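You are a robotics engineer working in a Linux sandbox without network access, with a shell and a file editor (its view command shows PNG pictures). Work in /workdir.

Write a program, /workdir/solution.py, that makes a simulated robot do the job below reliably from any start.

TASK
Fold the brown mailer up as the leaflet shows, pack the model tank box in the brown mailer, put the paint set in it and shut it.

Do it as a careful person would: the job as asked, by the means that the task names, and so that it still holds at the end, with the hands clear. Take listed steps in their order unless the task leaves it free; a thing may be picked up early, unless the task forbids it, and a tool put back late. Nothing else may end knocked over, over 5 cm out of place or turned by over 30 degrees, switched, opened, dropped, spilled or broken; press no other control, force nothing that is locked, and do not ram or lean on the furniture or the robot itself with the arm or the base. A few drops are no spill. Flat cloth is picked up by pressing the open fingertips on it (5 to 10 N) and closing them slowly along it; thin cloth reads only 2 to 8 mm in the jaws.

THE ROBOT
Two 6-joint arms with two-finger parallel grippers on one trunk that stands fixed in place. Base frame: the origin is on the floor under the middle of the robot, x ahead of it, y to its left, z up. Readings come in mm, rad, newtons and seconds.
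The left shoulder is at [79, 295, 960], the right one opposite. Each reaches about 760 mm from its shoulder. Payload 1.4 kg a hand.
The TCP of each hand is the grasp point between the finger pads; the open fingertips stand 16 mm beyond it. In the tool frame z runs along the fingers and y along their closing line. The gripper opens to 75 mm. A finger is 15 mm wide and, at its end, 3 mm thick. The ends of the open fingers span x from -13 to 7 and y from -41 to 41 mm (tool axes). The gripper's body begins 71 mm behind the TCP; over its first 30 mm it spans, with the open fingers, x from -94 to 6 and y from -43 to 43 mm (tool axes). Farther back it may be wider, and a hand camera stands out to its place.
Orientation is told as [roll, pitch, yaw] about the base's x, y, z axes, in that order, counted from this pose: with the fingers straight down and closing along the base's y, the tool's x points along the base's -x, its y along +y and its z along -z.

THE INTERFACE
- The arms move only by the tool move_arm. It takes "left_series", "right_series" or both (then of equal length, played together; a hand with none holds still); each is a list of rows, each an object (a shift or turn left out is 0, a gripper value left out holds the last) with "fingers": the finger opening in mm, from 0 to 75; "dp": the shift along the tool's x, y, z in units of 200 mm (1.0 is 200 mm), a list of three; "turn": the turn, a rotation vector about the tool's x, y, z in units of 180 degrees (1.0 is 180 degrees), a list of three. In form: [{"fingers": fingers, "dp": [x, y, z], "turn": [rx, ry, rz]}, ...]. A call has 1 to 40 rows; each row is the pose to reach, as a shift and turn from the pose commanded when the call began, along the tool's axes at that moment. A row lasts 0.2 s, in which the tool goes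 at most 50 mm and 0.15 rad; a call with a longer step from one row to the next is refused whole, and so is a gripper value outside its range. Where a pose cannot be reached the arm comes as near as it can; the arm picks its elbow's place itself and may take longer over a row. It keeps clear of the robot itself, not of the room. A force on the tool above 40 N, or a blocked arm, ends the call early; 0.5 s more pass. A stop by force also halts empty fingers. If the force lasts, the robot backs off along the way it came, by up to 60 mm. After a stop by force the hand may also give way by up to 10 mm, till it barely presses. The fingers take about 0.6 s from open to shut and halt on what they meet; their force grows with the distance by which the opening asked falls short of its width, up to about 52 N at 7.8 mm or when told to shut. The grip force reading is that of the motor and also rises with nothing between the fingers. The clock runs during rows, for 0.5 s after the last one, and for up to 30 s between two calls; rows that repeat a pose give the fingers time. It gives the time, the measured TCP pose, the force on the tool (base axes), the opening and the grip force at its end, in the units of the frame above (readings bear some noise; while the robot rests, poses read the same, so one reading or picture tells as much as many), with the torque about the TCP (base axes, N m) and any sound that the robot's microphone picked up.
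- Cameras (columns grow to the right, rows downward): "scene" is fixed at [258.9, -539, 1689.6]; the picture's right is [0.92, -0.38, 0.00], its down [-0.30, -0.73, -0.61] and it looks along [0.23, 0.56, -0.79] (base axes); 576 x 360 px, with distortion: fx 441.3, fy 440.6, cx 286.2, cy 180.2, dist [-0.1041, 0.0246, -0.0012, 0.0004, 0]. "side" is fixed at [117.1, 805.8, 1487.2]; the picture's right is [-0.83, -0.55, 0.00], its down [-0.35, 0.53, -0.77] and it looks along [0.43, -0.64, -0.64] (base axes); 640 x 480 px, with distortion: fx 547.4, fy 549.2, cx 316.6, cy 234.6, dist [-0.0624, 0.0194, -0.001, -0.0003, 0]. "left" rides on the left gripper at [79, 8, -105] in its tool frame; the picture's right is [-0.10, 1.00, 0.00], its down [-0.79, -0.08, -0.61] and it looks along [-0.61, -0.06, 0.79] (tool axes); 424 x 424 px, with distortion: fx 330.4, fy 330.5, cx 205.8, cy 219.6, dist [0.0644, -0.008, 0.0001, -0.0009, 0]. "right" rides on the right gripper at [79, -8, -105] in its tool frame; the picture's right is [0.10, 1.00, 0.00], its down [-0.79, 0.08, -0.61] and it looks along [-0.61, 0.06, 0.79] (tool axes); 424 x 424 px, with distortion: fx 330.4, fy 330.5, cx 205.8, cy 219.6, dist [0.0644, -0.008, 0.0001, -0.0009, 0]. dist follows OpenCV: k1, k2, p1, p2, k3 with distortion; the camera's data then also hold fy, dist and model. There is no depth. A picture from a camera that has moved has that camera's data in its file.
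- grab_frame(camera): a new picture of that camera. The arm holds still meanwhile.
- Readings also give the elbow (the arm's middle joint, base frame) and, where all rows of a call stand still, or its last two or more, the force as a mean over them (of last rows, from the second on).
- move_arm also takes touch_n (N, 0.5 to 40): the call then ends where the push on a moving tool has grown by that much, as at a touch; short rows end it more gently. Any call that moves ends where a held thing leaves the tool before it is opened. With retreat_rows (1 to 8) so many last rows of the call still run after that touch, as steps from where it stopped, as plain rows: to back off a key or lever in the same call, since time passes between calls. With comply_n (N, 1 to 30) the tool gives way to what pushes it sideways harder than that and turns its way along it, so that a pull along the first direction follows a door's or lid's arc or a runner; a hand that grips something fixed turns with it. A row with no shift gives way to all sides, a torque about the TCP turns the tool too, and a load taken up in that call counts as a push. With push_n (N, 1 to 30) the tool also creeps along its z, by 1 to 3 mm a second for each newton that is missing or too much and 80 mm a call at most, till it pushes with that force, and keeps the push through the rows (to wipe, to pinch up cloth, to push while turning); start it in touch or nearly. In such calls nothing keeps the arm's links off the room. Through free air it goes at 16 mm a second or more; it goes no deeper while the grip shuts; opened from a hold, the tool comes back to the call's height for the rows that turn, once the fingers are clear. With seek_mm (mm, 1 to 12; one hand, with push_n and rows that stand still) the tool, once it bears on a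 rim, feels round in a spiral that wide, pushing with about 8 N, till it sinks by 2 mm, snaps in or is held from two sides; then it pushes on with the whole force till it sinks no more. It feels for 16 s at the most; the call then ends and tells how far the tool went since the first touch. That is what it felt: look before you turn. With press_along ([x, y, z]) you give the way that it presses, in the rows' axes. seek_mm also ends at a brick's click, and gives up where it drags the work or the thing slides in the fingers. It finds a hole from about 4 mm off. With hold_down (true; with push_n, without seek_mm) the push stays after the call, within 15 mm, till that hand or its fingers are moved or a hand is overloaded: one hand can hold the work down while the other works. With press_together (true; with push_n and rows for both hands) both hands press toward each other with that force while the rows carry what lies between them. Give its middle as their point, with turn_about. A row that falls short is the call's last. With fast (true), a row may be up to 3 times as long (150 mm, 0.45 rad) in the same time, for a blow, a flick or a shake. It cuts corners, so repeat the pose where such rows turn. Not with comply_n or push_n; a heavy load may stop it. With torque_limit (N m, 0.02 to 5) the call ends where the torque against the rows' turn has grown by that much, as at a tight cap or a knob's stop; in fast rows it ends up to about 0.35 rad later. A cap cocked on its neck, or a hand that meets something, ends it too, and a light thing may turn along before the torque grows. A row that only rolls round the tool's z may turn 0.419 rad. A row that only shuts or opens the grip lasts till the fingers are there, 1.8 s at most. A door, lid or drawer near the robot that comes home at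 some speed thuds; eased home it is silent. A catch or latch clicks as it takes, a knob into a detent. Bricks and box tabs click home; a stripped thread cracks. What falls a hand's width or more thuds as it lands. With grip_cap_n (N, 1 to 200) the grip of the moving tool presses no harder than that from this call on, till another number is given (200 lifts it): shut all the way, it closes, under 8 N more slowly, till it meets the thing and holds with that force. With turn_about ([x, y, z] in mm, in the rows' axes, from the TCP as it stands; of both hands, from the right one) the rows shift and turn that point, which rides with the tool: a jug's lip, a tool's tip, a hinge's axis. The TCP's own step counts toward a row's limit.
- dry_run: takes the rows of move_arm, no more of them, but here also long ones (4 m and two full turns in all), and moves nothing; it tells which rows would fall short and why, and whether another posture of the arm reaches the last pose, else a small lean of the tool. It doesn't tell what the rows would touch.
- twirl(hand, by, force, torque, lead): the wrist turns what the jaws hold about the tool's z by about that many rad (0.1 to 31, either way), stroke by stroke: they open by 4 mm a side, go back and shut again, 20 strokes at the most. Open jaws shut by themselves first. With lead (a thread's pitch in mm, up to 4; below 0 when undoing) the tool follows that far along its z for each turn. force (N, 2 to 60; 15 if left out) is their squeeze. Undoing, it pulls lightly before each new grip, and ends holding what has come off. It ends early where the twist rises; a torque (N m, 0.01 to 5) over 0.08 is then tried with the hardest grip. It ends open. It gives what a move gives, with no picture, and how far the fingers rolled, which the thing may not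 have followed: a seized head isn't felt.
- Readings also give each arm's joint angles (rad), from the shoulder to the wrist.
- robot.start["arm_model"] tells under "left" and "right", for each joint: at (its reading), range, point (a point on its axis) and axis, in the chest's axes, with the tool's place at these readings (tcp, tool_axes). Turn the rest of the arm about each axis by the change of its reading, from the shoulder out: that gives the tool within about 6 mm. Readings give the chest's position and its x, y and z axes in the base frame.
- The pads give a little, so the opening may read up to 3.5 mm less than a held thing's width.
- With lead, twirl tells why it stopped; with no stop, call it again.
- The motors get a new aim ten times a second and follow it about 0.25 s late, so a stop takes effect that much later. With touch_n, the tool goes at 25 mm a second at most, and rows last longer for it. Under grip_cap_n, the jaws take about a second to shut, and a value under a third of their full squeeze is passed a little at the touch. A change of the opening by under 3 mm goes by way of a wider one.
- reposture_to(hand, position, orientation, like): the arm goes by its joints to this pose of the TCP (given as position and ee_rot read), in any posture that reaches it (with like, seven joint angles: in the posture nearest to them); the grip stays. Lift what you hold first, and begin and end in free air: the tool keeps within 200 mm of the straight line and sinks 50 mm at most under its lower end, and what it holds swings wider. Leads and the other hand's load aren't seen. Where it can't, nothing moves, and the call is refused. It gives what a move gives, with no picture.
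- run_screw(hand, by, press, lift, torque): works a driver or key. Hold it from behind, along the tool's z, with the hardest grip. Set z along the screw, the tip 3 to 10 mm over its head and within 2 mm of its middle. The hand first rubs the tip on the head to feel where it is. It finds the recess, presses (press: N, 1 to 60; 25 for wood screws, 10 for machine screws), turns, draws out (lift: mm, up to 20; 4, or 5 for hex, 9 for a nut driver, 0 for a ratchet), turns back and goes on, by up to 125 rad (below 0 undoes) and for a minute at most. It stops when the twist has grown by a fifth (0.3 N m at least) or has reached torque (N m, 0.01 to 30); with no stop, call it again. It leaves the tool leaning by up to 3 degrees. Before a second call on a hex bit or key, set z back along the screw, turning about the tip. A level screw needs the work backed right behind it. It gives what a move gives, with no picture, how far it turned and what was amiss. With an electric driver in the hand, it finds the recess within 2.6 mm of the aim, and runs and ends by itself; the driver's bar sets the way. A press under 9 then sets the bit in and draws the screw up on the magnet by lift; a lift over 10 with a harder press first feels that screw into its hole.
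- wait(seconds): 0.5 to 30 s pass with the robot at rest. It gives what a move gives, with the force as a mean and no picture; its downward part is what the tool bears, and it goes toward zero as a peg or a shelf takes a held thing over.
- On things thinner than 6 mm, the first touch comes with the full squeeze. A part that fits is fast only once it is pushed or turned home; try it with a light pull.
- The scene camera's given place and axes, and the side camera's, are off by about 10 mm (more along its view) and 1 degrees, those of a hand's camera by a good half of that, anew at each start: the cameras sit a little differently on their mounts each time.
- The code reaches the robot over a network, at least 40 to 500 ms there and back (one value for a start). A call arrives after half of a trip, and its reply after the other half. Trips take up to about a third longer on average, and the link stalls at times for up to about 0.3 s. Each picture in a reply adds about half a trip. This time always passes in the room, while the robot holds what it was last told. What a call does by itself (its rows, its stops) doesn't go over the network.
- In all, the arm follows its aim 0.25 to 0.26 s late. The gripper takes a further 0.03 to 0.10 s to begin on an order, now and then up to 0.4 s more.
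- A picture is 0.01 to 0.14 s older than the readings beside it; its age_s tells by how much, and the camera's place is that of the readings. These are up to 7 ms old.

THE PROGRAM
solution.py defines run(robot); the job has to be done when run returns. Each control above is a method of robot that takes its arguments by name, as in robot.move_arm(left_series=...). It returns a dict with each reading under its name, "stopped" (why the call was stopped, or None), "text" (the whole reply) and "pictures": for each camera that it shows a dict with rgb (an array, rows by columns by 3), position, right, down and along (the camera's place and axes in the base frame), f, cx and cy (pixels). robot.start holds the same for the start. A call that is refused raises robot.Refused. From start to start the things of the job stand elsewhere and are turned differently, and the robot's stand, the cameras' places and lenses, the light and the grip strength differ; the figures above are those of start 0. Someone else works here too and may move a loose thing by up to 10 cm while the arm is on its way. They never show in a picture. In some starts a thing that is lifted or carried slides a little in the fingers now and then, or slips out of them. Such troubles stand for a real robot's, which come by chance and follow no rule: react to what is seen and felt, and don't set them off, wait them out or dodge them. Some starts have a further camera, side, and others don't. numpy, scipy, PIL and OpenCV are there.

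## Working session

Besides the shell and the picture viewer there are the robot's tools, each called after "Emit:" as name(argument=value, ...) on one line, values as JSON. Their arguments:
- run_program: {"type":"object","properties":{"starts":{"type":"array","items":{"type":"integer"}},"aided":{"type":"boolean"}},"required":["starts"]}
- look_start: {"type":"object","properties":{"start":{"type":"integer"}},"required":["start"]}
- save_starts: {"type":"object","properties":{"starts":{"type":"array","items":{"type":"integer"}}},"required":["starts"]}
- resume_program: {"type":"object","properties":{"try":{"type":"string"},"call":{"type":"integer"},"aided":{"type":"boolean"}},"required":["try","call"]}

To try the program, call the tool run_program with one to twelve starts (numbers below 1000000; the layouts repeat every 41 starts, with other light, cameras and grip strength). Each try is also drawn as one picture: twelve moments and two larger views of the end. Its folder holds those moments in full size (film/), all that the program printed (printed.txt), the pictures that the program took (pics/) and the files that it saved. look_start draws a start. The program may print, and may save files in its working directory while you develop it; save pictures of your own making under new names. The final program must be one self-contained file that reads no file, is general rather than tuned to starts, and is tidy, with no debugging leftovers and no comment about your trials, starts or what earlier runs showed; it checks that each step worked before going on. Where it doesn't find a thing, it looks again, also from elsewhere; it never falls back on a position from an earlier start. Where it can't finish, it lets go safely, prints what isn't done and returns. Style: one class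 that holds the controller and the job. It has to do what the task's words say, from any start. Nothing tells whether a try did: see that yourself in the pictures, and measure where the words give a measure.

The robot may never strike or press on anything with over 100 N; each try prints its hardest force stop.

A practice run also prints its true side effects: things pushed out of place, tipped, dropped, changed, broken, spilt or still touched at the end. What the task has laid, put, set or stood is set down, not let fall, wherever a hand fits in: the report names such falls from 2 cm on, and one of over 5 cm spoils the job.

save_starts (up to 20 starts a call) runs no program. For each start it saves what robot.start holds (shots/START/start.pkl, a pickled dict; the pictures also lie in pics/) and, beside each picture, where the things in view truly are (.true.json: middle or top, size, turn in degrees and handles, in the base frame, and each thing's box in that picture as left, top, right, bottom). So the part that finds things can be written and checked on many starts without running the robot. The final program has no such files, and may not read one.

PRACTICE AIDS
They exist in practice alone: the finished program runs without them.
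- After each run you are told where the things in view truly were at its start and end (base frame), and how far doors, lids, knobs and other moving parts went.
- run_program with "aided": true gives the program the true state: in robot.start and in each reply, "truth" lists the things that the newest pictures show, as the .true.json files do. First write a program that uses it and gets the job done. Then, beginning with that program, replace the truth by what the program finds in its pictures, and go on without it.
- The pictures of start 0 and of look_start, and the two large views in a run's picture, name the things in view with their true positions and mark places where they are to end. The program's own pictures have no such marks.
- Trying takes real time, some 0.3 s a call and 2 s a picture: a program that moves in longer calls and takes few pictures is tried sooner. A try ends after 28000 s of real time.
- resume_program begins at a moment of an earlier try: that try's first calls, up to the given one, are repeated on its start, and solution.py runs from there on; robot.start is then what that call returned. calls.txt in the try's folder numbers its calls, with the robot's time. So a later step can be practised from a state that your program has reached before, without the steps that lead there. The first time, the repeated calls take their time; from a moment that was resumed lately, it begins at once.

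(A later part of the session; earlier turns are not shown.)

```bash
cd /workdir; cut -c1-170 runs/068_start66/log.txt
```

```text
== find the mailer 0
  search [345. 105.]
edge 357.5 box [345. 105.] -96.0 bias [15.  4.]
[20 t30] survey s q69 e(-21,-1,0)
[20 t30] survey s q44 e(-21,-1,0)
edge 177.5 box [323.8 104. ] -98.0 bias [-6.2  3. ]
== make room 21
[23] find_thing l model r0.8 at [370. 420.] e[-2.  4.  0.] -1 tilt0
  pull model [320. 475.]
[30] find_thing l model r0.7 at [321. 475.] e[-2.  4.  0.] -1 tilt0
[33] find_thing r paint r0.4 at [ 448. -192.] e[-3.  2.  0.] 0 tilt0
  pull paint [ 633. -192.]
[41] find_thing r paint r0.3 at [ 640. -194.] e[-0.  1.  0.] 0 tilt0
== lay the blank out 42
[51 t93] lay_out l q71
[59 t107] lay_out l q72
== raise the front wall 60
[69 t122] raise_fron l q60 front=7
[77 t134] raise_fron l q61 front=15
[85 t146] raise_fron l q60 front=26
[87 t150] raise_fron l q72 front=26
[107 t183] raise_fron l q74 front=67
== raise the back wall 108
[122 t205] raise_back r q64
[134 t227] raise_back l q73
[144 t251] raise_back r q50 back=35 lid=28
[158 t293] raise_back r q71 back=83 lid=4
== close the right side 158
[172 t313] close_side r q66
[180 t340] fold_ear r q66 back=80 rbe=56
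[187 t362] fold_ear r q64 back=72 rbe=88
[195 t381] fold_ear r q63 back=72 rfe=82/88
[199 t401] close_side r q66 back=84 rfe=81/88
  TXT 210 heard: click
[215 t437] close_side r q60 ro=88 rt=81/87 ri=96/92
[227 t454] close_side r q71 ro=87 rt=81/87 ri=96/92
== close the left side 227
[241 t473] close_side l q75
[249 t500] fold_ear l q76 lbe=55
[257 t520] fold_ear l q75 lbe=87/90
[264 t538] fold_ear l q76 lfe=87
  TXT 276 heard: click
[281 t571] close_side l q64 lo=88 lt=84/82 li=97
[291 t587] close_side l q73 lo=88 lt=85 li=96/93
== pack the model tank box 291
[309 t614] pack l q57 e(5,3,1) tilt3
[311] find_thing l model r0.4 at [318. 475.] e[-5.  4.  0.] -1 tilt0
[321] in hand [-6.5 -0.  -3.2] -2.0 model r3.3 at [321. 471.] e[-0. -1. -2.] 0 tilt1
[323] in hand [ -6.8   0.  -16.5] -1.0 model r0.4 at [394. 102.] e[ 2. -2. -3.] -0 tilt2
[329 t654] pack l q51 back=92/85
[331] lies_inside l model r2.3 at [386. 103.] e[ 4. -5.  0.] 2 tilt0
== pack the paint set 331
[347 t685] pack r q27 e(3,3,0) back=94/85
[347 t685] pack r q1 e(-7,3,9)
  search [385. 100.]
[351 t691] pack r q63 e(1,4,-0) ro=96/90
[353] find_thing r paint r0.4 at [ 640. -193.] e[0. 2. 0.] 0 tilt0
  reposture 355
[362] in hand [ 0.3 -0.   1.9] -2.0 paint r1.7 at [ 636. -194.] e[-2.  1. -0.] -0 tilt1
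[364] in hand [-0.5  0.  -3.7] -8.0 paint r1.6 at [390.  96.] e[ 1.  2. -4.] 1 tilt2
[372 t727] pack r q68 e(2,4,0)
[374] lies_inside r paint r2.1 at [395. 100.] e[6. 8. 0.] 3 tilt0
== fold the left wing 374
[389 t752] close_wing l q62
[391 t754] close_wing l q67 lid=1 lw=3
  TXT 399 stopped in row 9 (left hand): the held thing left the tool; the commanded pose is now the measured one
  reposture 402
[403 t776] close_wing l q58 lid=-3 lw=30
  TXT 411 stopped in row 9 (left hand): the held thing left the tool; the commanded pose is now the measured one
  reposture 414
[415 t798] close_wing l q64 tilt1 lid=-2 lw=76
[423 t814] close_wing l q63 e(-1,-4,-1) tilt2 lid=-0 lo=80/90 lw=79
  TXT 430 stopped in row 9 (left hand): the held thing left the tool; the commanded pose is now the measured one
Could not fold the left wing yet: the left wing does not stay in
  in close_wing:1677 l(105,53,111) m(-1,0,0) F(1,1,1) g53.9/0 r(28,-50,30) m(-19,5,1) F(-0,-0,0) g1.9/60
[433 t831]   truth front=84 lbe=89 lo=90 lt=86 li=93 lw=82 rfe=89 rbe=89 ro=90 rt=87 ri=93 x=384 y=107 yaw=-75 tilt=2
  reposture 441
  reposture 443
[445 t848] script l q58 lfe=81/89 lbe=81/89 lw=90/128
[458 t869] close_wing l q57 lbe=79/89 lw=94/114
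[460 t871] close_wing l q62 lid=-0 lw=94
[465 t880] close_wing l q63 lbe=79/89 lw=96/115
== fold the right wing 465
[479 t901] close_wing r q60 lbe=80/89
[481 t904] close_wing r q65 lid=3 lbe=80/89 rw=4
  TXT 488 stopped in row 9 (right hand): the held thing left the tool; the commanded pose is now the measured one
  reposture 491
[492 t926] close_wing r q62 e(-2,3,2) tilt1 lid=-1 lbe=80/89 lw=112/101 rw=70
  TXT 500 stopped in row 9 (right hand): the held thing left the tool; the commanded pose is now the measured one
  reposture 503
[504 t946] close_wing r q64 e(-1,4,1) tilt1 lid=-0 lbe=80/89 lw=109/101 rw=75
  TXT 512 stopped in row 9 (right hand): the held thing left the tool; the commanded pose is now the measured one
  reposture 515
[516 t966] close_wing r q59 e(-2,4,1) tilt2 lid=1 lbe=80/89 lw=110/101 rw=77
Could not fold the right wing yet: the right wing does not stay in
  in close_wing:1677 l(31,-47,32) m(-13,12,3) F(0,-1,-1) g1.8/60 r(106,56,109) m(0,0,-2) F(-0,1,-1) g53.5/0
[525 t981]   truth front=83 lfe=89 lbe=89 lo=90 lt=86 li=94 rbe=89 ro=90 rt=86 ri=93 rw=102 x=393 y=-15 yaw=-102 tilt=2
  reposture 533
[536 t998] script r q64 e(-0,4,-0) lw=108/101 rbe=98/89
[551 t1018] close_wing r q59 lfe=83/89 lbe=80/89 rbe=98/90
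[553 t1021] close_wing r q68 e(0,4,1) lid=1 lfe=83/89 lbe=80/89 lw=109/101 rw=98
[558 t1030] close_wing r q63 e(0,4,0) lfe=83/89 lbe=80/89 rbe=99/90
== shut the lid 558
[566 t1039] shut r q79 e(2,4,0) lid=1 tuck=4/1 lfe=83/89 lbe=80/90
[577 t1060] shut r q65 lid=-6/-9 tuck=57 lfe=83/89 lbe=80/90
[586 t1083] shut r q74 e(-5,9,-0) front=91/83 back=84/91 lid=93 tuck=76/88 lfe=83/89
[592 t1096] shut r q86 lid=84/91 tuck=94/88 lfe=83/89
[598 t1108] shut r q84 lid=83/91 tuck=94/88 lfe=83/90
[604 t1120] shut r q85 lid=83/91 tuck=96/88 lfe=83/90
Could not shut the lid yet: the lid does not stay down
  in shut:1700 l(129,-27,105) m(1,2,1) F(-0,0,-1) g30.0/0 r(161,-39,228) m(-2,1,3) F(-2,1,1) g74.8/0
[606 t1120]   truth front=83 back=91 lid=91 tuck=88 lfe=90 lo=90 lt=86 li=94 lw=100 rfe=90 rt=86 rw=101 x=374 y=-7 yaw=-102
[614 t1136] script r q88 lid=82/91 tuck=85/88 lfe=83/90
[621 t1152] shut r q83 e(1,-4,-0) lid=82/91 tuck=95/88 lfe=82/90
[627 t1164] shut r q87 lid=90 tuck=90 lfe=82/90
The mailer is folded, packed and shut.
[633 t1174] end front=83 lid=91 lfe=90 lo=90 lt=86 li=94 lw=100 rfe=90 ro=90 rt=86 ri=93 rw=101 x=374 y=-7 yaw=-102
```

```bash
cd /workdir; for s in 41 54 59 70 79 64; do echo "#### $s"; sed -n '/== lay the/,/== raise the front/p' runs/068_start$s/log.txt | cut -c1-150 | head -40; grep '^edge' runs/068_start$s/log.txt | tail -1; done
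```

```text
#### 41
== lay the blank out 24
[33 t61] lay_out r q-35 e(-27,-14,15)
[33 t61] lay_out r q60
[41 t75] lay_out r q67
[49 t89] lay_out r q71
[57 t102] lay_out r q67
[66 t117] lay_out r q66
[76 t133] lay_out r q66
[86 t148] lay_out r q66
Could not lay the blank out yet: the blank does not come round
  in lay_out:1532 l(303,-147,178) m(0,1,4) F(-0,1,-0) g74.9/0 r(287,-35,175) m(1,-1,0) F(-1,0,-1) g74.8/0
[89 t151]   truth x=387 y=-35 yaw=-102
[97 t160] script l q65
[107 t177] lay_out r q65
[117 t192] lay_out r q65
[127 t208] lay_out r q64
[137 t223] lay_out r q65
[147 t239] lay_out r q65
[157 t254] lay_out r q64
[167 t270] lay_out r q63
Could not lay the blank out yet: the blank does not come round
  in lay_out:1532 l(311,-135,175) m(1,-3,0) F(1,1,-0) g74.9/0 r(284,-47,174) m(1,0,-0) F(-1,-0,-1) g74.8/0
[170 t272]   truth x=386 y=-36 yaw=-100
[178 t282] script l q64
[188 t298] lay_out r q64
[198 t313] lay_out r q65
[206 t327] lay_out r q65
[216 t343] lay_out r q64
[224 t356] lay_out r q64
[232 t370] lay_out r q63
[240 t384] lay_out r q64
Could not lay the blank out yet: the blank does not come round
  in lay_out:1532 l(311,-135,175) m(0,-4,1) F(-0,1,-0) g74.9/0 r(285,-50,173) m(0,0,-1) F(-0,-1,-1) g75.0/0
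[243 t386]   truth x=387 y=-34 yaw=-99
[251 t395] script l q64
[261 t411] lay_out r q64
[269 t425] lay_out r q64
[277 t439] lay_out r q62
[285 t453] lay_out r q64
[295 t468] lay_out r q63
edge 272.5 box [451.7 -26.1] -123.0 bias [ 0.7 10.9]
#### 54
== lay the blank out 21
[30 t58] lay_out r q-3 e(-24,3,-9)
[30 t58] lay_out r q52
[38 t73] lay_out r q4 e(-13,-2,-6)
[38 t73] lay_out r q49
[46 t88] lay_out r q49
[54 t103] lay_out r q48
[62 t118] lay_out r q48
[72 t135] lay_out r q50
[82 t151] lay_out r q47
Could not lay the blank out yet: the blank does not come round
  in lay_out:1532 l(399,-75,173) m(-0,-5,-2) F(1,2,1) g74.9/0 r(199,-118,176) m(-0,0,1) F(-1,-1,-0) g75.3/0
[85 t154]   truth x=394 y=-90 yaw=-85
[93 t165] script l q59
[101 t180] lay_out r q47
[111 t197] lay_out r q50
[121 t214] lay_out r q49
[131 t231] lay_out r q50
[139 t246] lay_out r q51
[149 t262] lay_out r q52
== raise the front wall 150
edge 337.5 box [477.3 -93. ] -74.0 bias [ 6.3 -1. ]
#### 59
== lay the blank out 33
[41 t70] lay_out r q2 e(-21,-8,0)
[41 t70] lay_out r q58
[50 t89] lay_out r q-39 e(-43,-22,-58)
[50 t89] lay_out r q-23 e(-90,14,-46)
  search [375. -55.]
[54 t95] lay_out r q72
[62 t112] lay_out r q-39 e(-47,-12,-59)
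[62 t112] lay_out r q-21 e(-85,22,-44)
  search [370. -55.]
[66 t118] lay_out r q72
[76 t138] lay_out r q-41 e(-48,-11,-60)
[76 t138] lay_out r q-24 e(-87,16,-46)
  search [365. -55.]
[80 t144] lay_out r q69
[90 t164] lay_out r q-40 e(-46,-11,-58)
[90 t164] lay_out r q-23 e(-82,18,-44)
  search [365. -60.]
[94 t170] lay_out r q72
[104 t190] lay_out r q-42 e(-41,-12,-56)
[104 t190] lay_out r q-20 e(-76,22,-42)
  search [360. -60.]
[108 t196] lay_out r q71
[118 t215] lay_out r q-47 e(-41,-18,-57)
[118 t215] lay_out r q-27 e(-85,16,-45)
  search [360. -60.]
[122 t222] lay_out r q70
Could not lay the blank out yet: the blank does not come round
  in lay_out:1532 l(28,363,173) m(-2,-1,-1) F(-0,0,1) g74.9/0 r(-87,-232,173) m(0,1,-2) F(-4,0,-2) g75.1/0
[125 t225]   truth x=371 y=-62 yaw=5
[133 t234] script l q65
[143 t253] lay_out r q-45 e(-41,-18,-58)
[143 t253] lay_out r q-23 e(-76,20,-41)
  search [365. -55.]
[147 t259] lay_out r q71
[157 t279] lay_out r q-46 e(-40,-17,-57)
[157 t279] lay_out r q-25 e(-75,25,-42)
  search [355. -60.]
[161 t285] lay_out r q74
[171 t305] lay_out r q-47 e(-41,-17,-56)
edge 222.5 box [475.5 -29.9] 14.0 bias [-7.5  1.1]
#### 70
== lay the blank out 21
[30 t63] lay_out l q58
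[40 t84] lay_out r q-44 e(-23,-3,-56)
[40 t84] lay_out r q-30 e(-42,-49,-39)
  search [410.   0.]
[44 t91] lay_out r q47
[54 t113] lay_out r q-43 e(-18,-1,-55)
[54 t113] lay_out r q-28 e(-46,-47,-40)
  search [410.   0.]
[58 t120] lay_out r q48
[68 t142] lay_out r q-43 e(-23,-4,-55)
[68 t142] lay_out r q-29 e(-52,-51,-41)
  search [410.   0.]
[72 t150] lay_out r q46
[82 t172] lay_out r q-42 e(-22,-2,-55)
[82 t172] lay_out r q-31 e(-42,-50,-39)
  search [410.   0.]
[86 t180] lay_out r q46
[96 t202] lay_out r q-43 e(-21,-4,-56)
[96 t202] lay_out r q-31 e(-42,-49,-39)
  search [410.   5.]
[100 t210] lay_out r q46
[110 t232] lay_out r q-44 e(-23,-6,-56)
[110 t232] lay_out r q-30 e(-42,-50,-39)
  search [410.   5.]
[114 t239] lay_out r q47
Could not lay the blank out yet: the blank does not come round
  in lay_out:1532 l(-206,244,174) m(0,3,-0) F(-0,0,1) g74.9/0 r(-320,-48,173) m(-1,1,-2) F(2,-2,2) g75.0/0
[117 t244]   truth x=422 y=6 yaw=62
[125 t256] script l q65
[135 t277] lay_out r q-43 e(-21,-5,-55)
[135 t277] lay_out r q-32 e(-41,-50,-38)
  search [410.   5.]
[139 t285] lay_out r q46
[149 t307] lay_out r q-43 e(-21,-4,-55)
[149 t307] lay_out r q-27 e(-44,-41,-39)
  search [410.   5.]
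[153 t314] lay_out r q46
[163 t337] lay_out r q-46 e(-9,-5,-55)
[163 t337] lay_out r q-30 e(-40,-48,-38)
edge 322.5 box [491.5  35.1] 67.0 bias [-10.5  -2.9]
#### 79
== lay the blank out 45
[52 t87] lay_out r q63
[62 t104] lay_out r q-40 e(-12,7,47)
[62 t104] lay_out r q-27 e(-61,6,39)
  search [355. -45.]
[66 t110] lay_out r q68 e(-2,3,-2)
[76 t127] lay_out r q-46 e(-5,3,48)
[76 t127] lay_out r q-21 e(-69,-6,39)
  search [345. -50.]
[80 t132] lay_out r q66 e(-3,3,-2)
[90 t150] lay_out r q-46 e(-0,-1,49)
[90 t150] lay_out r q-39 e(2,-19,61)
  search [345. -50.]
[94 t155] lay_out r q66
[104 t173] lay_out r q-47 e(-0,-3,49)
[104 t173] lay_out r q-37 e(2,-12,65)
  search [345. -50.]
[108 t179] lay_out r q67 e(-2,2,-3)
[118 t196] lay_out r q-51 e(3,-0,48)
[118 t196] lay_out r q-34 e(-47,-1,34)
  search [350. -50.]
[122 t203] lay_out r q67 e(-3,3,-2)
[132 t221] lay_out r q-34 e(-14,-24,51)
[132 t221] lay_out r q-30 e(-59,-11,39)
  search [355. -40.]
[136 t228] lay_out r q67 e(-2,2,-3)
Could not lay the blank out yet: the blank does not come round
  in lay_out:1532 l(-111,-325,173) m(-0,1,-2) F(0,-0,-0) g74.7/0 r(0,264,173) m(1,0,-1) F(1,-0,-0) g75.1/0
[139 t232]   truth x=347 y=-26 yaw=172
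[147 t240] script l q63 e(-1,0,-3)
[157 t257] lay_out r q-47 e(-9,-22,49)
[157 t257] lay_out r q-38 e(-46,-4,32)
  search [350. -40.]
[161 t264] lay_out r q67 e(-2,3,-3)
[171 t282] lay_out r q-55 e(-4,-8,49)
[171 t282] lay_out r q-42 e(-57,-12,38)
  search [350. -45.]
[175 t290] lay_out r q67 e(-2,2,-2)
[185 t307] lay_out r q-55 e(-4,-8,48)
[185 t307] lay_out r q-38 e(-47,-15,35)
edge 192.5 box [399.8  -5.3] 148.0 bias [  3.8 -16.3]
#### 64
== lay the blank out 21
  TXT 22 head pan, tilt: [0.251, 0.902]
  TXT 23 head pan, tilt: [0.251, 0.902]
  TXT 24 head pan, tilt: [0.251, 0.902]
  TXT 25 head pan, tilt: [0.251, 0.902]
  TXT 26 head pan, tilt: [0.251, 0.902]
  TXT 27 head pan, tilt: [0.251, 0.902]
  TXT 28 head pan, tilt: [0.251, 0.902]
  TXT 29 head pan, tilt: [0.251, 0.902]
[30 t53] lay_out r q65
  TXT 31 head pan, tilt: [0.251, 0.902]
  TXT 32 head pan, tilt: [0.251, 0.902]
  TXT 33 head pan, tilt: [0.251, 0.902]
  TXT 34 head pan, tilt: [0.251, 0.902]
  TXT 35 head pan, tilt: [0.251, 0.902]
  TXT 36 head pan, tilt: [0.251, 0.902]
  TXT 37 head pan, tilt: [0.251, 0.902]
  TXT 38 head pan, tilt: [0.251, 0.902]
  TXT 39 head pan, tilt: [0.251, 0.902]
[40 t69] lay_out r q67
  TXT 41 head pan, tilt: [0.251, 0.902]
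  TXT 42 head pan, tilt: [0.251, 0.902]
  TXT 43 head pan, tilt: [0.251, 0.902]
  TXT 44 head pan, tilt: [0.251, 0.902]
  TXT 45 head pan, tilt: [0.251, 0.902]
  TXT 46 head pan, tilt: [0.251, 0.902]
  TXT 47 head pan, tilt: [0.251, 0.902]
  TXT 48 head pan, tilt: [0.251, 0.902]
[49 t83] lay_out r q66
  TXT 50 head pan, tilt: [0.251, 0.902]
  TXT 51 head pan, tilt: [0.251, 0.902]
  TXT 52 head pan, tilt: [0.251, 0.902]
  TXT 53 head pan, tilt: [0.251, 0.902]
  TXT 54 head pan, tilt: [0.251, 0.902]
  TXT 55 head pan, tilt: [0.251, 0.902]
  TXT 56 head pan, tilt: [0.251, 0.902]
  TXT 57 head pan, tilt: [0.251, 0.902]
  TXT 58 head pan, tilt: [0.251, 0.902]
[59 t98] lay_out r q68
  TXT 60 head pan, tilt: [0.251, 0.902]
edge 222.5 box [ 370.6 -154.3] -81.0 bias [ 3.6 10.7]
```

```bash
cd /workdir; for s in 88 52; do echo "#### $s"; grep -v "head pan\|reposture\|left the tool" runs/068_start$s/log.txt | sed -n '/== raise the front/,$p' | cut -c1-170; done
```

```text
#### 88
== raise the front wall 66
[76 t139] raise_fron r q60 front=8
[84 t152] raise_fron r q60 front=12
[92 t165] raise_fron r q61 e(-3,3,1) front=23
[94 t169] raise_fron r q70 front=22
[114 t205] raise_fron r q74 front=66
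== raise the back wall 115
[128 t228] raise_back r q64
[138 t250] raise_back l q44 front=90/67
[148 t273] raise_back r q52 back=34 lid=26
[162 t316] raise_back r q63 back=85 lid=21
== close the right side 162
[176 t339] close_side r q62
[184 t367] fold_ear r q64 back=79 rbe=57
[191 t388] fold_ear r q68 back=72 rbe=86
[198 t407] fold_ear r q65 back=73 rfe=87
[202 t428] close_side r q64 back=86
  TXT 213 heard: click
[218 t464] close_side r q60 ro=88 rt=83/86 ri=96
[230 t484] close_side r q70 ro=88 rt=84/88 ri=96/92
== close the left side 230
[242 t503] close_side l q71
[250 t531] fold_ear l q75 lbe=56
[258 t553] fold_ear l q74 lbe=87/90
[266 t572] fold_ear l q75 lfe=87
  TXT 278 heard: click
[283 t610] close_side l q69 lo=88 lt=86 li=97/94
[295 t628] close_side l q76 lo=89 lt=87 li=97/92
== pack the model tank box 295
[313 t656] pack l q77
[315] find_thing l model r0.3 at [319. 369.] e[-6.  1.  0.] 1 tilt0
[325] in hand [-0.9  0.  -0.5] -1.0 model r0.9 at [318. 367.] e[-6. -2.  2.] 0 tilt1
[327] in hand [ 0.1  0.  -1. ] -1.0 model r0.7 at [383. -14.] e[-1.  1.  0.] 0 tilt1
[334 t692] pack l q70
[336] lies_inside l model r1.4 at [389. -14.] e[ 4. -2.  0.] 0 tilt0
== pack the paint set 336
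[353 t727] pack r q61
[355] find_thing r paint r0.4 at [ 673. -117.] e[2. 5. 0.] 1 tilt0
[365] in hand [-3.   0.  -4.2] 2.0 paint r1.5 at [ 668. -119.] e[ 2.  4. -0.] 1 tilt1
[368] in hand [-1.9 -0.  -8.3] 7.0 paint r1.7 at [383. -13.] e[-0.  1. -3.] 1 tilt1
[375 t765] pack r q59 e(2,5,2)
[377] lies_inside r paint r1.2 at [390.  -9.] e[4. 3. 0.] 2 tilt0
== fold the left wing 377
[392 t792] close_wing l q64
[394 t794] close_wing l q66 lid=1 lw=2
[402 t815] close_wing l q61 lid=-2 lw=91
[407 t825] close_wing l q58 lbe=76/89
== fold the right wing 407
[422 t848] close_wing r q55 lbe=77/90
[424 t851] close_wing r q59 lid=2 lbe=77/90 lw=85/93 rw=4
[436 t876] close_wing r q51 e(-1,3,2) tilt1 lid=-2 lfe=96/89 lbe=77/90 lw=86/93 rw=70
[448 t897] close_wing r q58 e(-1,4,1) tilt1 lid=-2 lfe=100/89 lbe=78/90 rw=75
[460 t918] close_wing r q57 e(-1,5,2) tilt1 lid=-1 lfe=103/89 lbe=78/89 rw=78
Could not fold the right wing yet: the right wing does not stay in
  in close_wing:1677 l(25,-49,30) m(-11,5,1) F(0,-0,-1) g2.2/52 r(103,49,112) m(-2,-5,1) F(-1,-0,-1) g54.1/0
[471 t936]   truth front=85 lfe=89 lbe=89 lo=90 lt=86 li=93 rbe=89 ro=90 rt=86 ri=93 rw=70 x=379 y=-39 yaw=-103
[483 t955] script r q57 rbe=78/89 rw=98/82
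[499 t979] close_wing r q49 e(-1,4,2) lfe=104/89 lbe=78/90 rbe=77/90 rw=103/82
[501 t982] close_wing r q55 lid=-0 lfe=107/89 lbe=78/90 lw=80/93 rw=79
[514 t1003] close_wing r q53 e(-3,4,3) lid=-2 lfe=108/89 lbe=78/90 lw=74/93 rw=78
[524 t1023] close_wing r q54 e(-1,4,2) tilt1 lid=-0 lfe=108/89 lbe=78/89 lw=72/93 rw=79
[537 t1045] close_wing r q37 e(-5,10,0) tilt2 front=94/83 lid=-2 lfe=105/89 lbe=78/89 lw=72/93 rw=29
[537 t1045] close_wing r q-21 e(46,6,-2) tilt2 lid=46 lfe=107/89 lbe=79/89 lw=70/93 rw=97
  search [370. -65.]
[541 t1054] close_wing r q50 e(-1,-1,3) tilt2 lid=-1 lfe=103/89 lbe=78/89 lw=72/93 ro=80/90 rw=80
Could not fold the right wing yet: the right wing does not stay in
  in close_wing:1677 l(38,-52,34) m(-33,1,5) F(-0,1,-1) g2.4/52 r(103,49,111) m(-2,-3,-0) F(0,1,0) g53.7/0
[552 t1072]   truth front=83 back=83 lfe=89 lbe=89 lo=90 lt=86 li=93 rbe=89 ro=90 rt=86 rw=84 x=369 y=-65 yaw=-105 tilt=2
[564 t1090] script r q59 lw=75/93 rbe=78/89
[580 t1114] close_wing r q46 e(-1,4,1) lfe=104/89 lbe=77/90
[582 t1117] close_wing r q56 e(-1,2,2) lid=-2 lfe=103/89 lbe=77/90 lw=62/93 rw=86
[587 t1127] close_wing r q52 lfe=102/89 lw=67/93 rbe=76/89
== shut the lid 587
[595 t1137] shut r q67 e(1,7,1) lid=-0 tuck=3 lfe=101/89 lbe=78/90 lw=72/93
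[606 t1160] shut r q59 e(1,6,1) lid=-8 tuck=56 lfe=101/89 lbe=78/90 lw=70/93
[616 t1184] shut r q82 e(2,9,1) lid=51 tuck=44 lfe=98/90 lw=70/93
Could not shut the lid yet: the tuck did not go in
  in shut:1695 l(116,-37,104) m(1,-0,0) F(-1,-0,-2) g29.9/0 r(165,-52,224) m(2,-0,-1) F(-2,2,1) g74.7/0
[618 t1184]   truth front=91 back=91 lid=50 tuck=43 lo=90 lt=85 li=94 lw=93 rfe=90 ro=90 rt=86 rw=89 x=386 y=-34 yaw=-99
[626 t1201] script r q76 e(0,5,1) lid=50 tuck=44 lw=70/93 ro=97/90
[635 t1218] shut r q72 e(-0,5,1) lid=49 tuck=43 lw=70/93
[645 t1240] shut r q62 e(3,17,1) lid=54 tuck=49/43 lw=70/93 ro=102/90
Could not shut the lid yet: the tuck did not go in
  in shut:1695 l(108,-39,100) m(0,0,-1) F(0,0,-1) g29.3/0 r(174,-65,226) m(-0,0,1) F(-1,2,2) g74.5/0
[647 t1240]   truth front=91 back=91 lid=52 tuck=43 lo=90 lt=84 li=95 lw=93 rfe=90 ro=90 rt=86 rw=89 x=401 y=-37 yaw=-96
[656 t1259] script r q80 e(2,10,1) lid=52 tuck=43 lw=70/93 rfe=96/90 ro=99/90
[664 t1275] shut r q70 e(-1,4,1) lid=51 tuck=45 lw=70/93
[674 t1296] shut r q70 e(3,15,1) lid=55 tuck=45 lw=70/93 ro=102/90
Could not shut the lid yet: the tuck did not go in
  in shut:1695 l(111,-38,101) m(-1,-0,1) F(-0,-1,-0) g30.1/0 r(175,-68,224) m(1,0,-1) F(-1,2,0) g74.9/0
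[676 t1296]   truth front=91 back=91 lid=53 tuck=43 lo=90 lt=84 li=95 lw=93 rfe=90 ro=90 rt=86 rw=89 x=418 y=-38 yaw=-93
[684 t1315] script r q78 e(-0,6,1) lid=52 tuck=43 lw=70/93 ro=98/90
[693 t1332] shut r q66 lid=52 tuck=45 lw=70/93
[703 t1353] shut r q76 e(1,10,1) lid=54 tuck=44 lw=70/93 ro=98/90
Could not shut the lid yet: the tuck did not go in
  in shut:1695 l(116,-34,102) m(1,-1,1) F(-0,0,-1) g30.4/0 r(169,-62,224) m(1,-0,-1) F(1,2,2) g74.9/0
[705 t1353]   truth front=91 back=91 lid=53 tuck=43 lo=90 lt=84 li=95 lw=93 rfe=90 ro=90 rt=86 rw=89 x=430 y=-38 yaw=-90
Not done: shut the lid.
[711 t1369] end front=91 lid=53 tuck=43 lo=90 lt=84 li=95 lw=93 rfe=90 ro=90 rt=86 ri=93 rw=89 x=430 y=-38 yaw=-90
#### 52
== raise the front wall 151
[161 t278] raise_fron l q60 front=7
[171 t293] raise_fron l q61 front=8
[179 t305] raise_fron l q61 front=16
[187 t319] raise_fron l q59 front=27
[189 t322] raise_fron l q72 front=27
[209 t358] raise_fron l q79 front=66
== raise the back wall 210
[223 t380] raise_back r q64
[234 t404] raise_back l q75
[244 t428] raise_back r q51 back=34 lid=36
[258 t471] raise_back r q75 back=84 lid=4
== close the right side 258
[272 t494] close_side r q68
[279 t520] fold_ear r q69 back=80 rbe=56
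[286 t544] fold_ear r q68 back=71 rbe=89
[294 t564] fold_ear r q68 back=71 rfe=86
[298 t585] close_side r q64 back=84
  TXT 309 heard: click
[314 t622] close_side r q63 ro=88 rt=82 ri=96
[326 t641] close_side r q76 ro=88 rt=81/87 ri=96/93
== close the left side 326
[336 t657] close_side l q72
[342 t682] fold_ear l q72 lbe=54
[350 t704] fold_ear l q70 lbe=87/90
[357 t722] fold_ear l q72 lfe=87
  TXT 368 heard: click
[373 t755] close_side l q65 lo=88 lt=84 li=97
[383 t773] close_side l q71 lo=88 lt=85 li=97/92
== pack the model tank box 383
[400 t800] pack l q35 e(3,-4,4) back=94/86
[400 t800] pack l q78
[402] find_thing l model r0.6 at [342. 471.] e[-10.   1.   0.] 0 tilt0
[408] in hand [3.8 0.  2.4] 1.0 model r0.4 at [343. 467.] e[-9. -4.  0.] 0 tilt0
[410] in hand [ 1.4 -0.   4.8] 1.0 model r0.6 at [387. 107.] e[0. 1. 4.] 1 tilt1
[418 t838] pack l q61
[420] lies_inside l model r1.4 at [395. 100.] e[ 4. -4.  0.] 1 tilt0
== pack the paint set 420
[438 t873] pack r q68
[440] find_thing r paint r0.5 at [ 632. -104.] e[1. 5. 0.] 0 tilt0
  pull paint [ 555. -104.]
[449] find_thing r paint r0.4 at [ 561. -104.] e[2. 4. 0.] 2 tilt0
  pull paint [ 513. -104.]
[458] find_thing r paint r0.5 at [ 518. -106.] e[3. 4. 0.] 1 tilt0
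[466] in hand [ 0.4  0.  -0.6] -1.0 paint r1.2 at [ 515. -107.] e[ 4.  4. -2.] 1 tilt1
[468] in hand [-2.4  0.  -1.7] -1.0 paint r0.8 at [392.  96.] e[ 1.  4. -2.] 1 tilt0
[476 t941] pack r q70
[478] lies_inside r paint r2.3 at [395.  97.] e[7. 7. 0.] 5 tilt0
== fold the left wing 478
[493 t967] close_wing l q61
[495 t970] close_wing l q72 e(4,-1,1) lid=1 lw=2
[505 t992] close_wing l q70 e(1,-5,0) lid=-0 lw=86
[510 t1002] close_wing l q51 lw=91/98
== fold the right wing 510
[524 t1024] close_wing r q62
[526 t1026] close_wing r q67 e(4,1,1) lid=2 rw=4
  TXT 534 the left forearm leant on something, up to 7 N
[536 t1048] close_wing r q64 e(4,8,2) lid=4 rw=20
[546 t1070] close_wing r q64 e(5,5,0) lid=-2 rw=72
[554 t1087] close_wing r q63 e(3,6,2) lid=1 lw=98/91 rw=81
Could not fold the right wing yet: the right wing does not stay in
  in close_wing:1677 l(16,-49,30) m(-13,-6,1) F(-0,0,1) g1.9/51 r(104,40,110) m(-1,-7,2) F(-3,0,-1) g53.6/0
[567 t1107]   truth front=88 back=83 lfe=89 lbe=89 lo=90 lt=86 li=94 rbe=89 ro=90 rt=85 ri=94 rw=71 x=384 y=-14 yaw=-103
[579 t1127] script r q68 lw=100/91 rw=100/81
[594 t1149] close_wing r q60 lw=101/91 rw=103/81
[596 t1152] close_wing r q65 lid=1 lw=101/91 rw=76
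[607 t1172] close_wing r q61 e(3,6,1) tilt1 lid=1 lw=99/91 rw=33
[617 t1193] close_wing r q59 e(-1,4,1) tilt1 front=92/86 lid=3 lw=98/91 rw=79
[629 t1214] close_wing r q53 e(-3,7,1) tilt1 front=94/85 back=74/83 lid=8/1 rw=91
[634 t1223] close_wing r q66 lw=100/91
== shut the lid 634
[643 t1234] shut r q73 e(3,4,1) lid=2 tuck=4/1 rw=91/98
[653 t1255] shut r q66 lid=-7 tuck=57 lw=98/91
[666 t1283] shut r q83 e(5,1,1) lid=84/91 tuck=77/88 lw=98/91
[672 t1296] shut r q84 e(5,-1,1) lid=84/91 tuck=95/88 lw=98/91
[678 t1309] shut r q83 lid=83/91 tuck=94/88 lw=98/91
[684 t1322] shut r q83 e(4,-1,1) lid=83/91 tuck=95/88 lw=98/91
Could not shut the lid yet: the lid does not stay down
  in shut:1700 l(119,-35,103) m(-1,-1,-2) F(-1,0,-0) g30.1/0 r(165,-43,225) m(1,-2,0) F(-2,1,1) g74.8/0
[686 t1322]   truth front=83 back=91 lid=91 tuck=88 lfe=90 lbe=90 lo=90 lt=85 li=94 lw=91 rfe=90 rt=84 rw=98 x=392 y=-27 yaw=-108
[695 t1340] script r q86 lid=84/91 tuck=83/88
[702 t1356] shut r q84 e(4,-1,1) lid=84/91 tuck=95/88
[708 t1369] shut r q83 e(5,-1,1) lid=84/91 tuck=95/88
[714 t1382] shut r q83 e(5,-1,1) lid=84/91 tuck=94/88
Could not shut the lid yet: the lid does not stay down
  in shut:1700 l(285,-171,174) m(0,-3,-1) F(-0,-0,-1) g75.0/0 r(165,-40,225) m(0,-0,0) F(-1,0,0) g74.9/0
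[716 t1382]   truth front=83 back=91 lid=91 tuck=88 lfe=90 lo=90 lt=85 rfe=90 rbe=90 ro=90 rt=84 ri=96 rw=98 x=392 y=-27 yaw=-108
[724 t1396] script r q85 lid=84/91 tuck=83/88
[731 t1412] shut r q86 e(4,-1,1) lid=84/91 tuck=94/88
[737 t1425] shut r q85 lid=84/91 tuck=94/88
[743 t1437] shut r q83 lid=84/91 tuck=94/88
Could not shut the lid yet: the lid does not stay down
  in shut:1700 l(286,-169,175) m(1,-2,1) F(-0,-0,-0) g75.0/0 r(167,-40,224) m(1,-1,-1) F(-2,1,-0) g75.1/0
[745 t1437]   truth front=83 back=91 lid=91 tuck=88 lfe=90 lo=90 lt=85 rfe=90 rbe=90 ro=90 rt=84 ri=96 rw=98 x=393 y=-27 yaw=-108
[753 t1452] script r q85 lid=84/91 tuck=83/88
[760 t1468] shut r q86 lid=84/91 tuck=95/88
[766 t1480] shut r q86 lid=84/91 tuck=94/88
[772 t1493] shut r q85 lid=84/91 tuck=95/88
Could not shut the lid yet: the lid does not stay down
  in shut:1700 l(285,-171,176) m(1,-3,1) F(-0,0,-1) g75.0/0 r(167,-41,227) m(2,-1,2) F(-2,0,2) g74.9/0
[774 t1493]   truth front=83 back=91 lid=91 tuck=88 lfe=90 lo=90 lt=85 rfe=90 rbe=90 ro=90 rt=84 ri=96 rw=98 x=393 y=-27 yaw=-108
Not done: shut the lid.
[780 t1505] end lid=91 lfe=90 lbe=90 lo=90 lt=85 li=94 lw=91 rfe=90 rbe=90 ro=90 rt=84 ri=96 rw=98 x=393 y=-27 yaw=-108
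```

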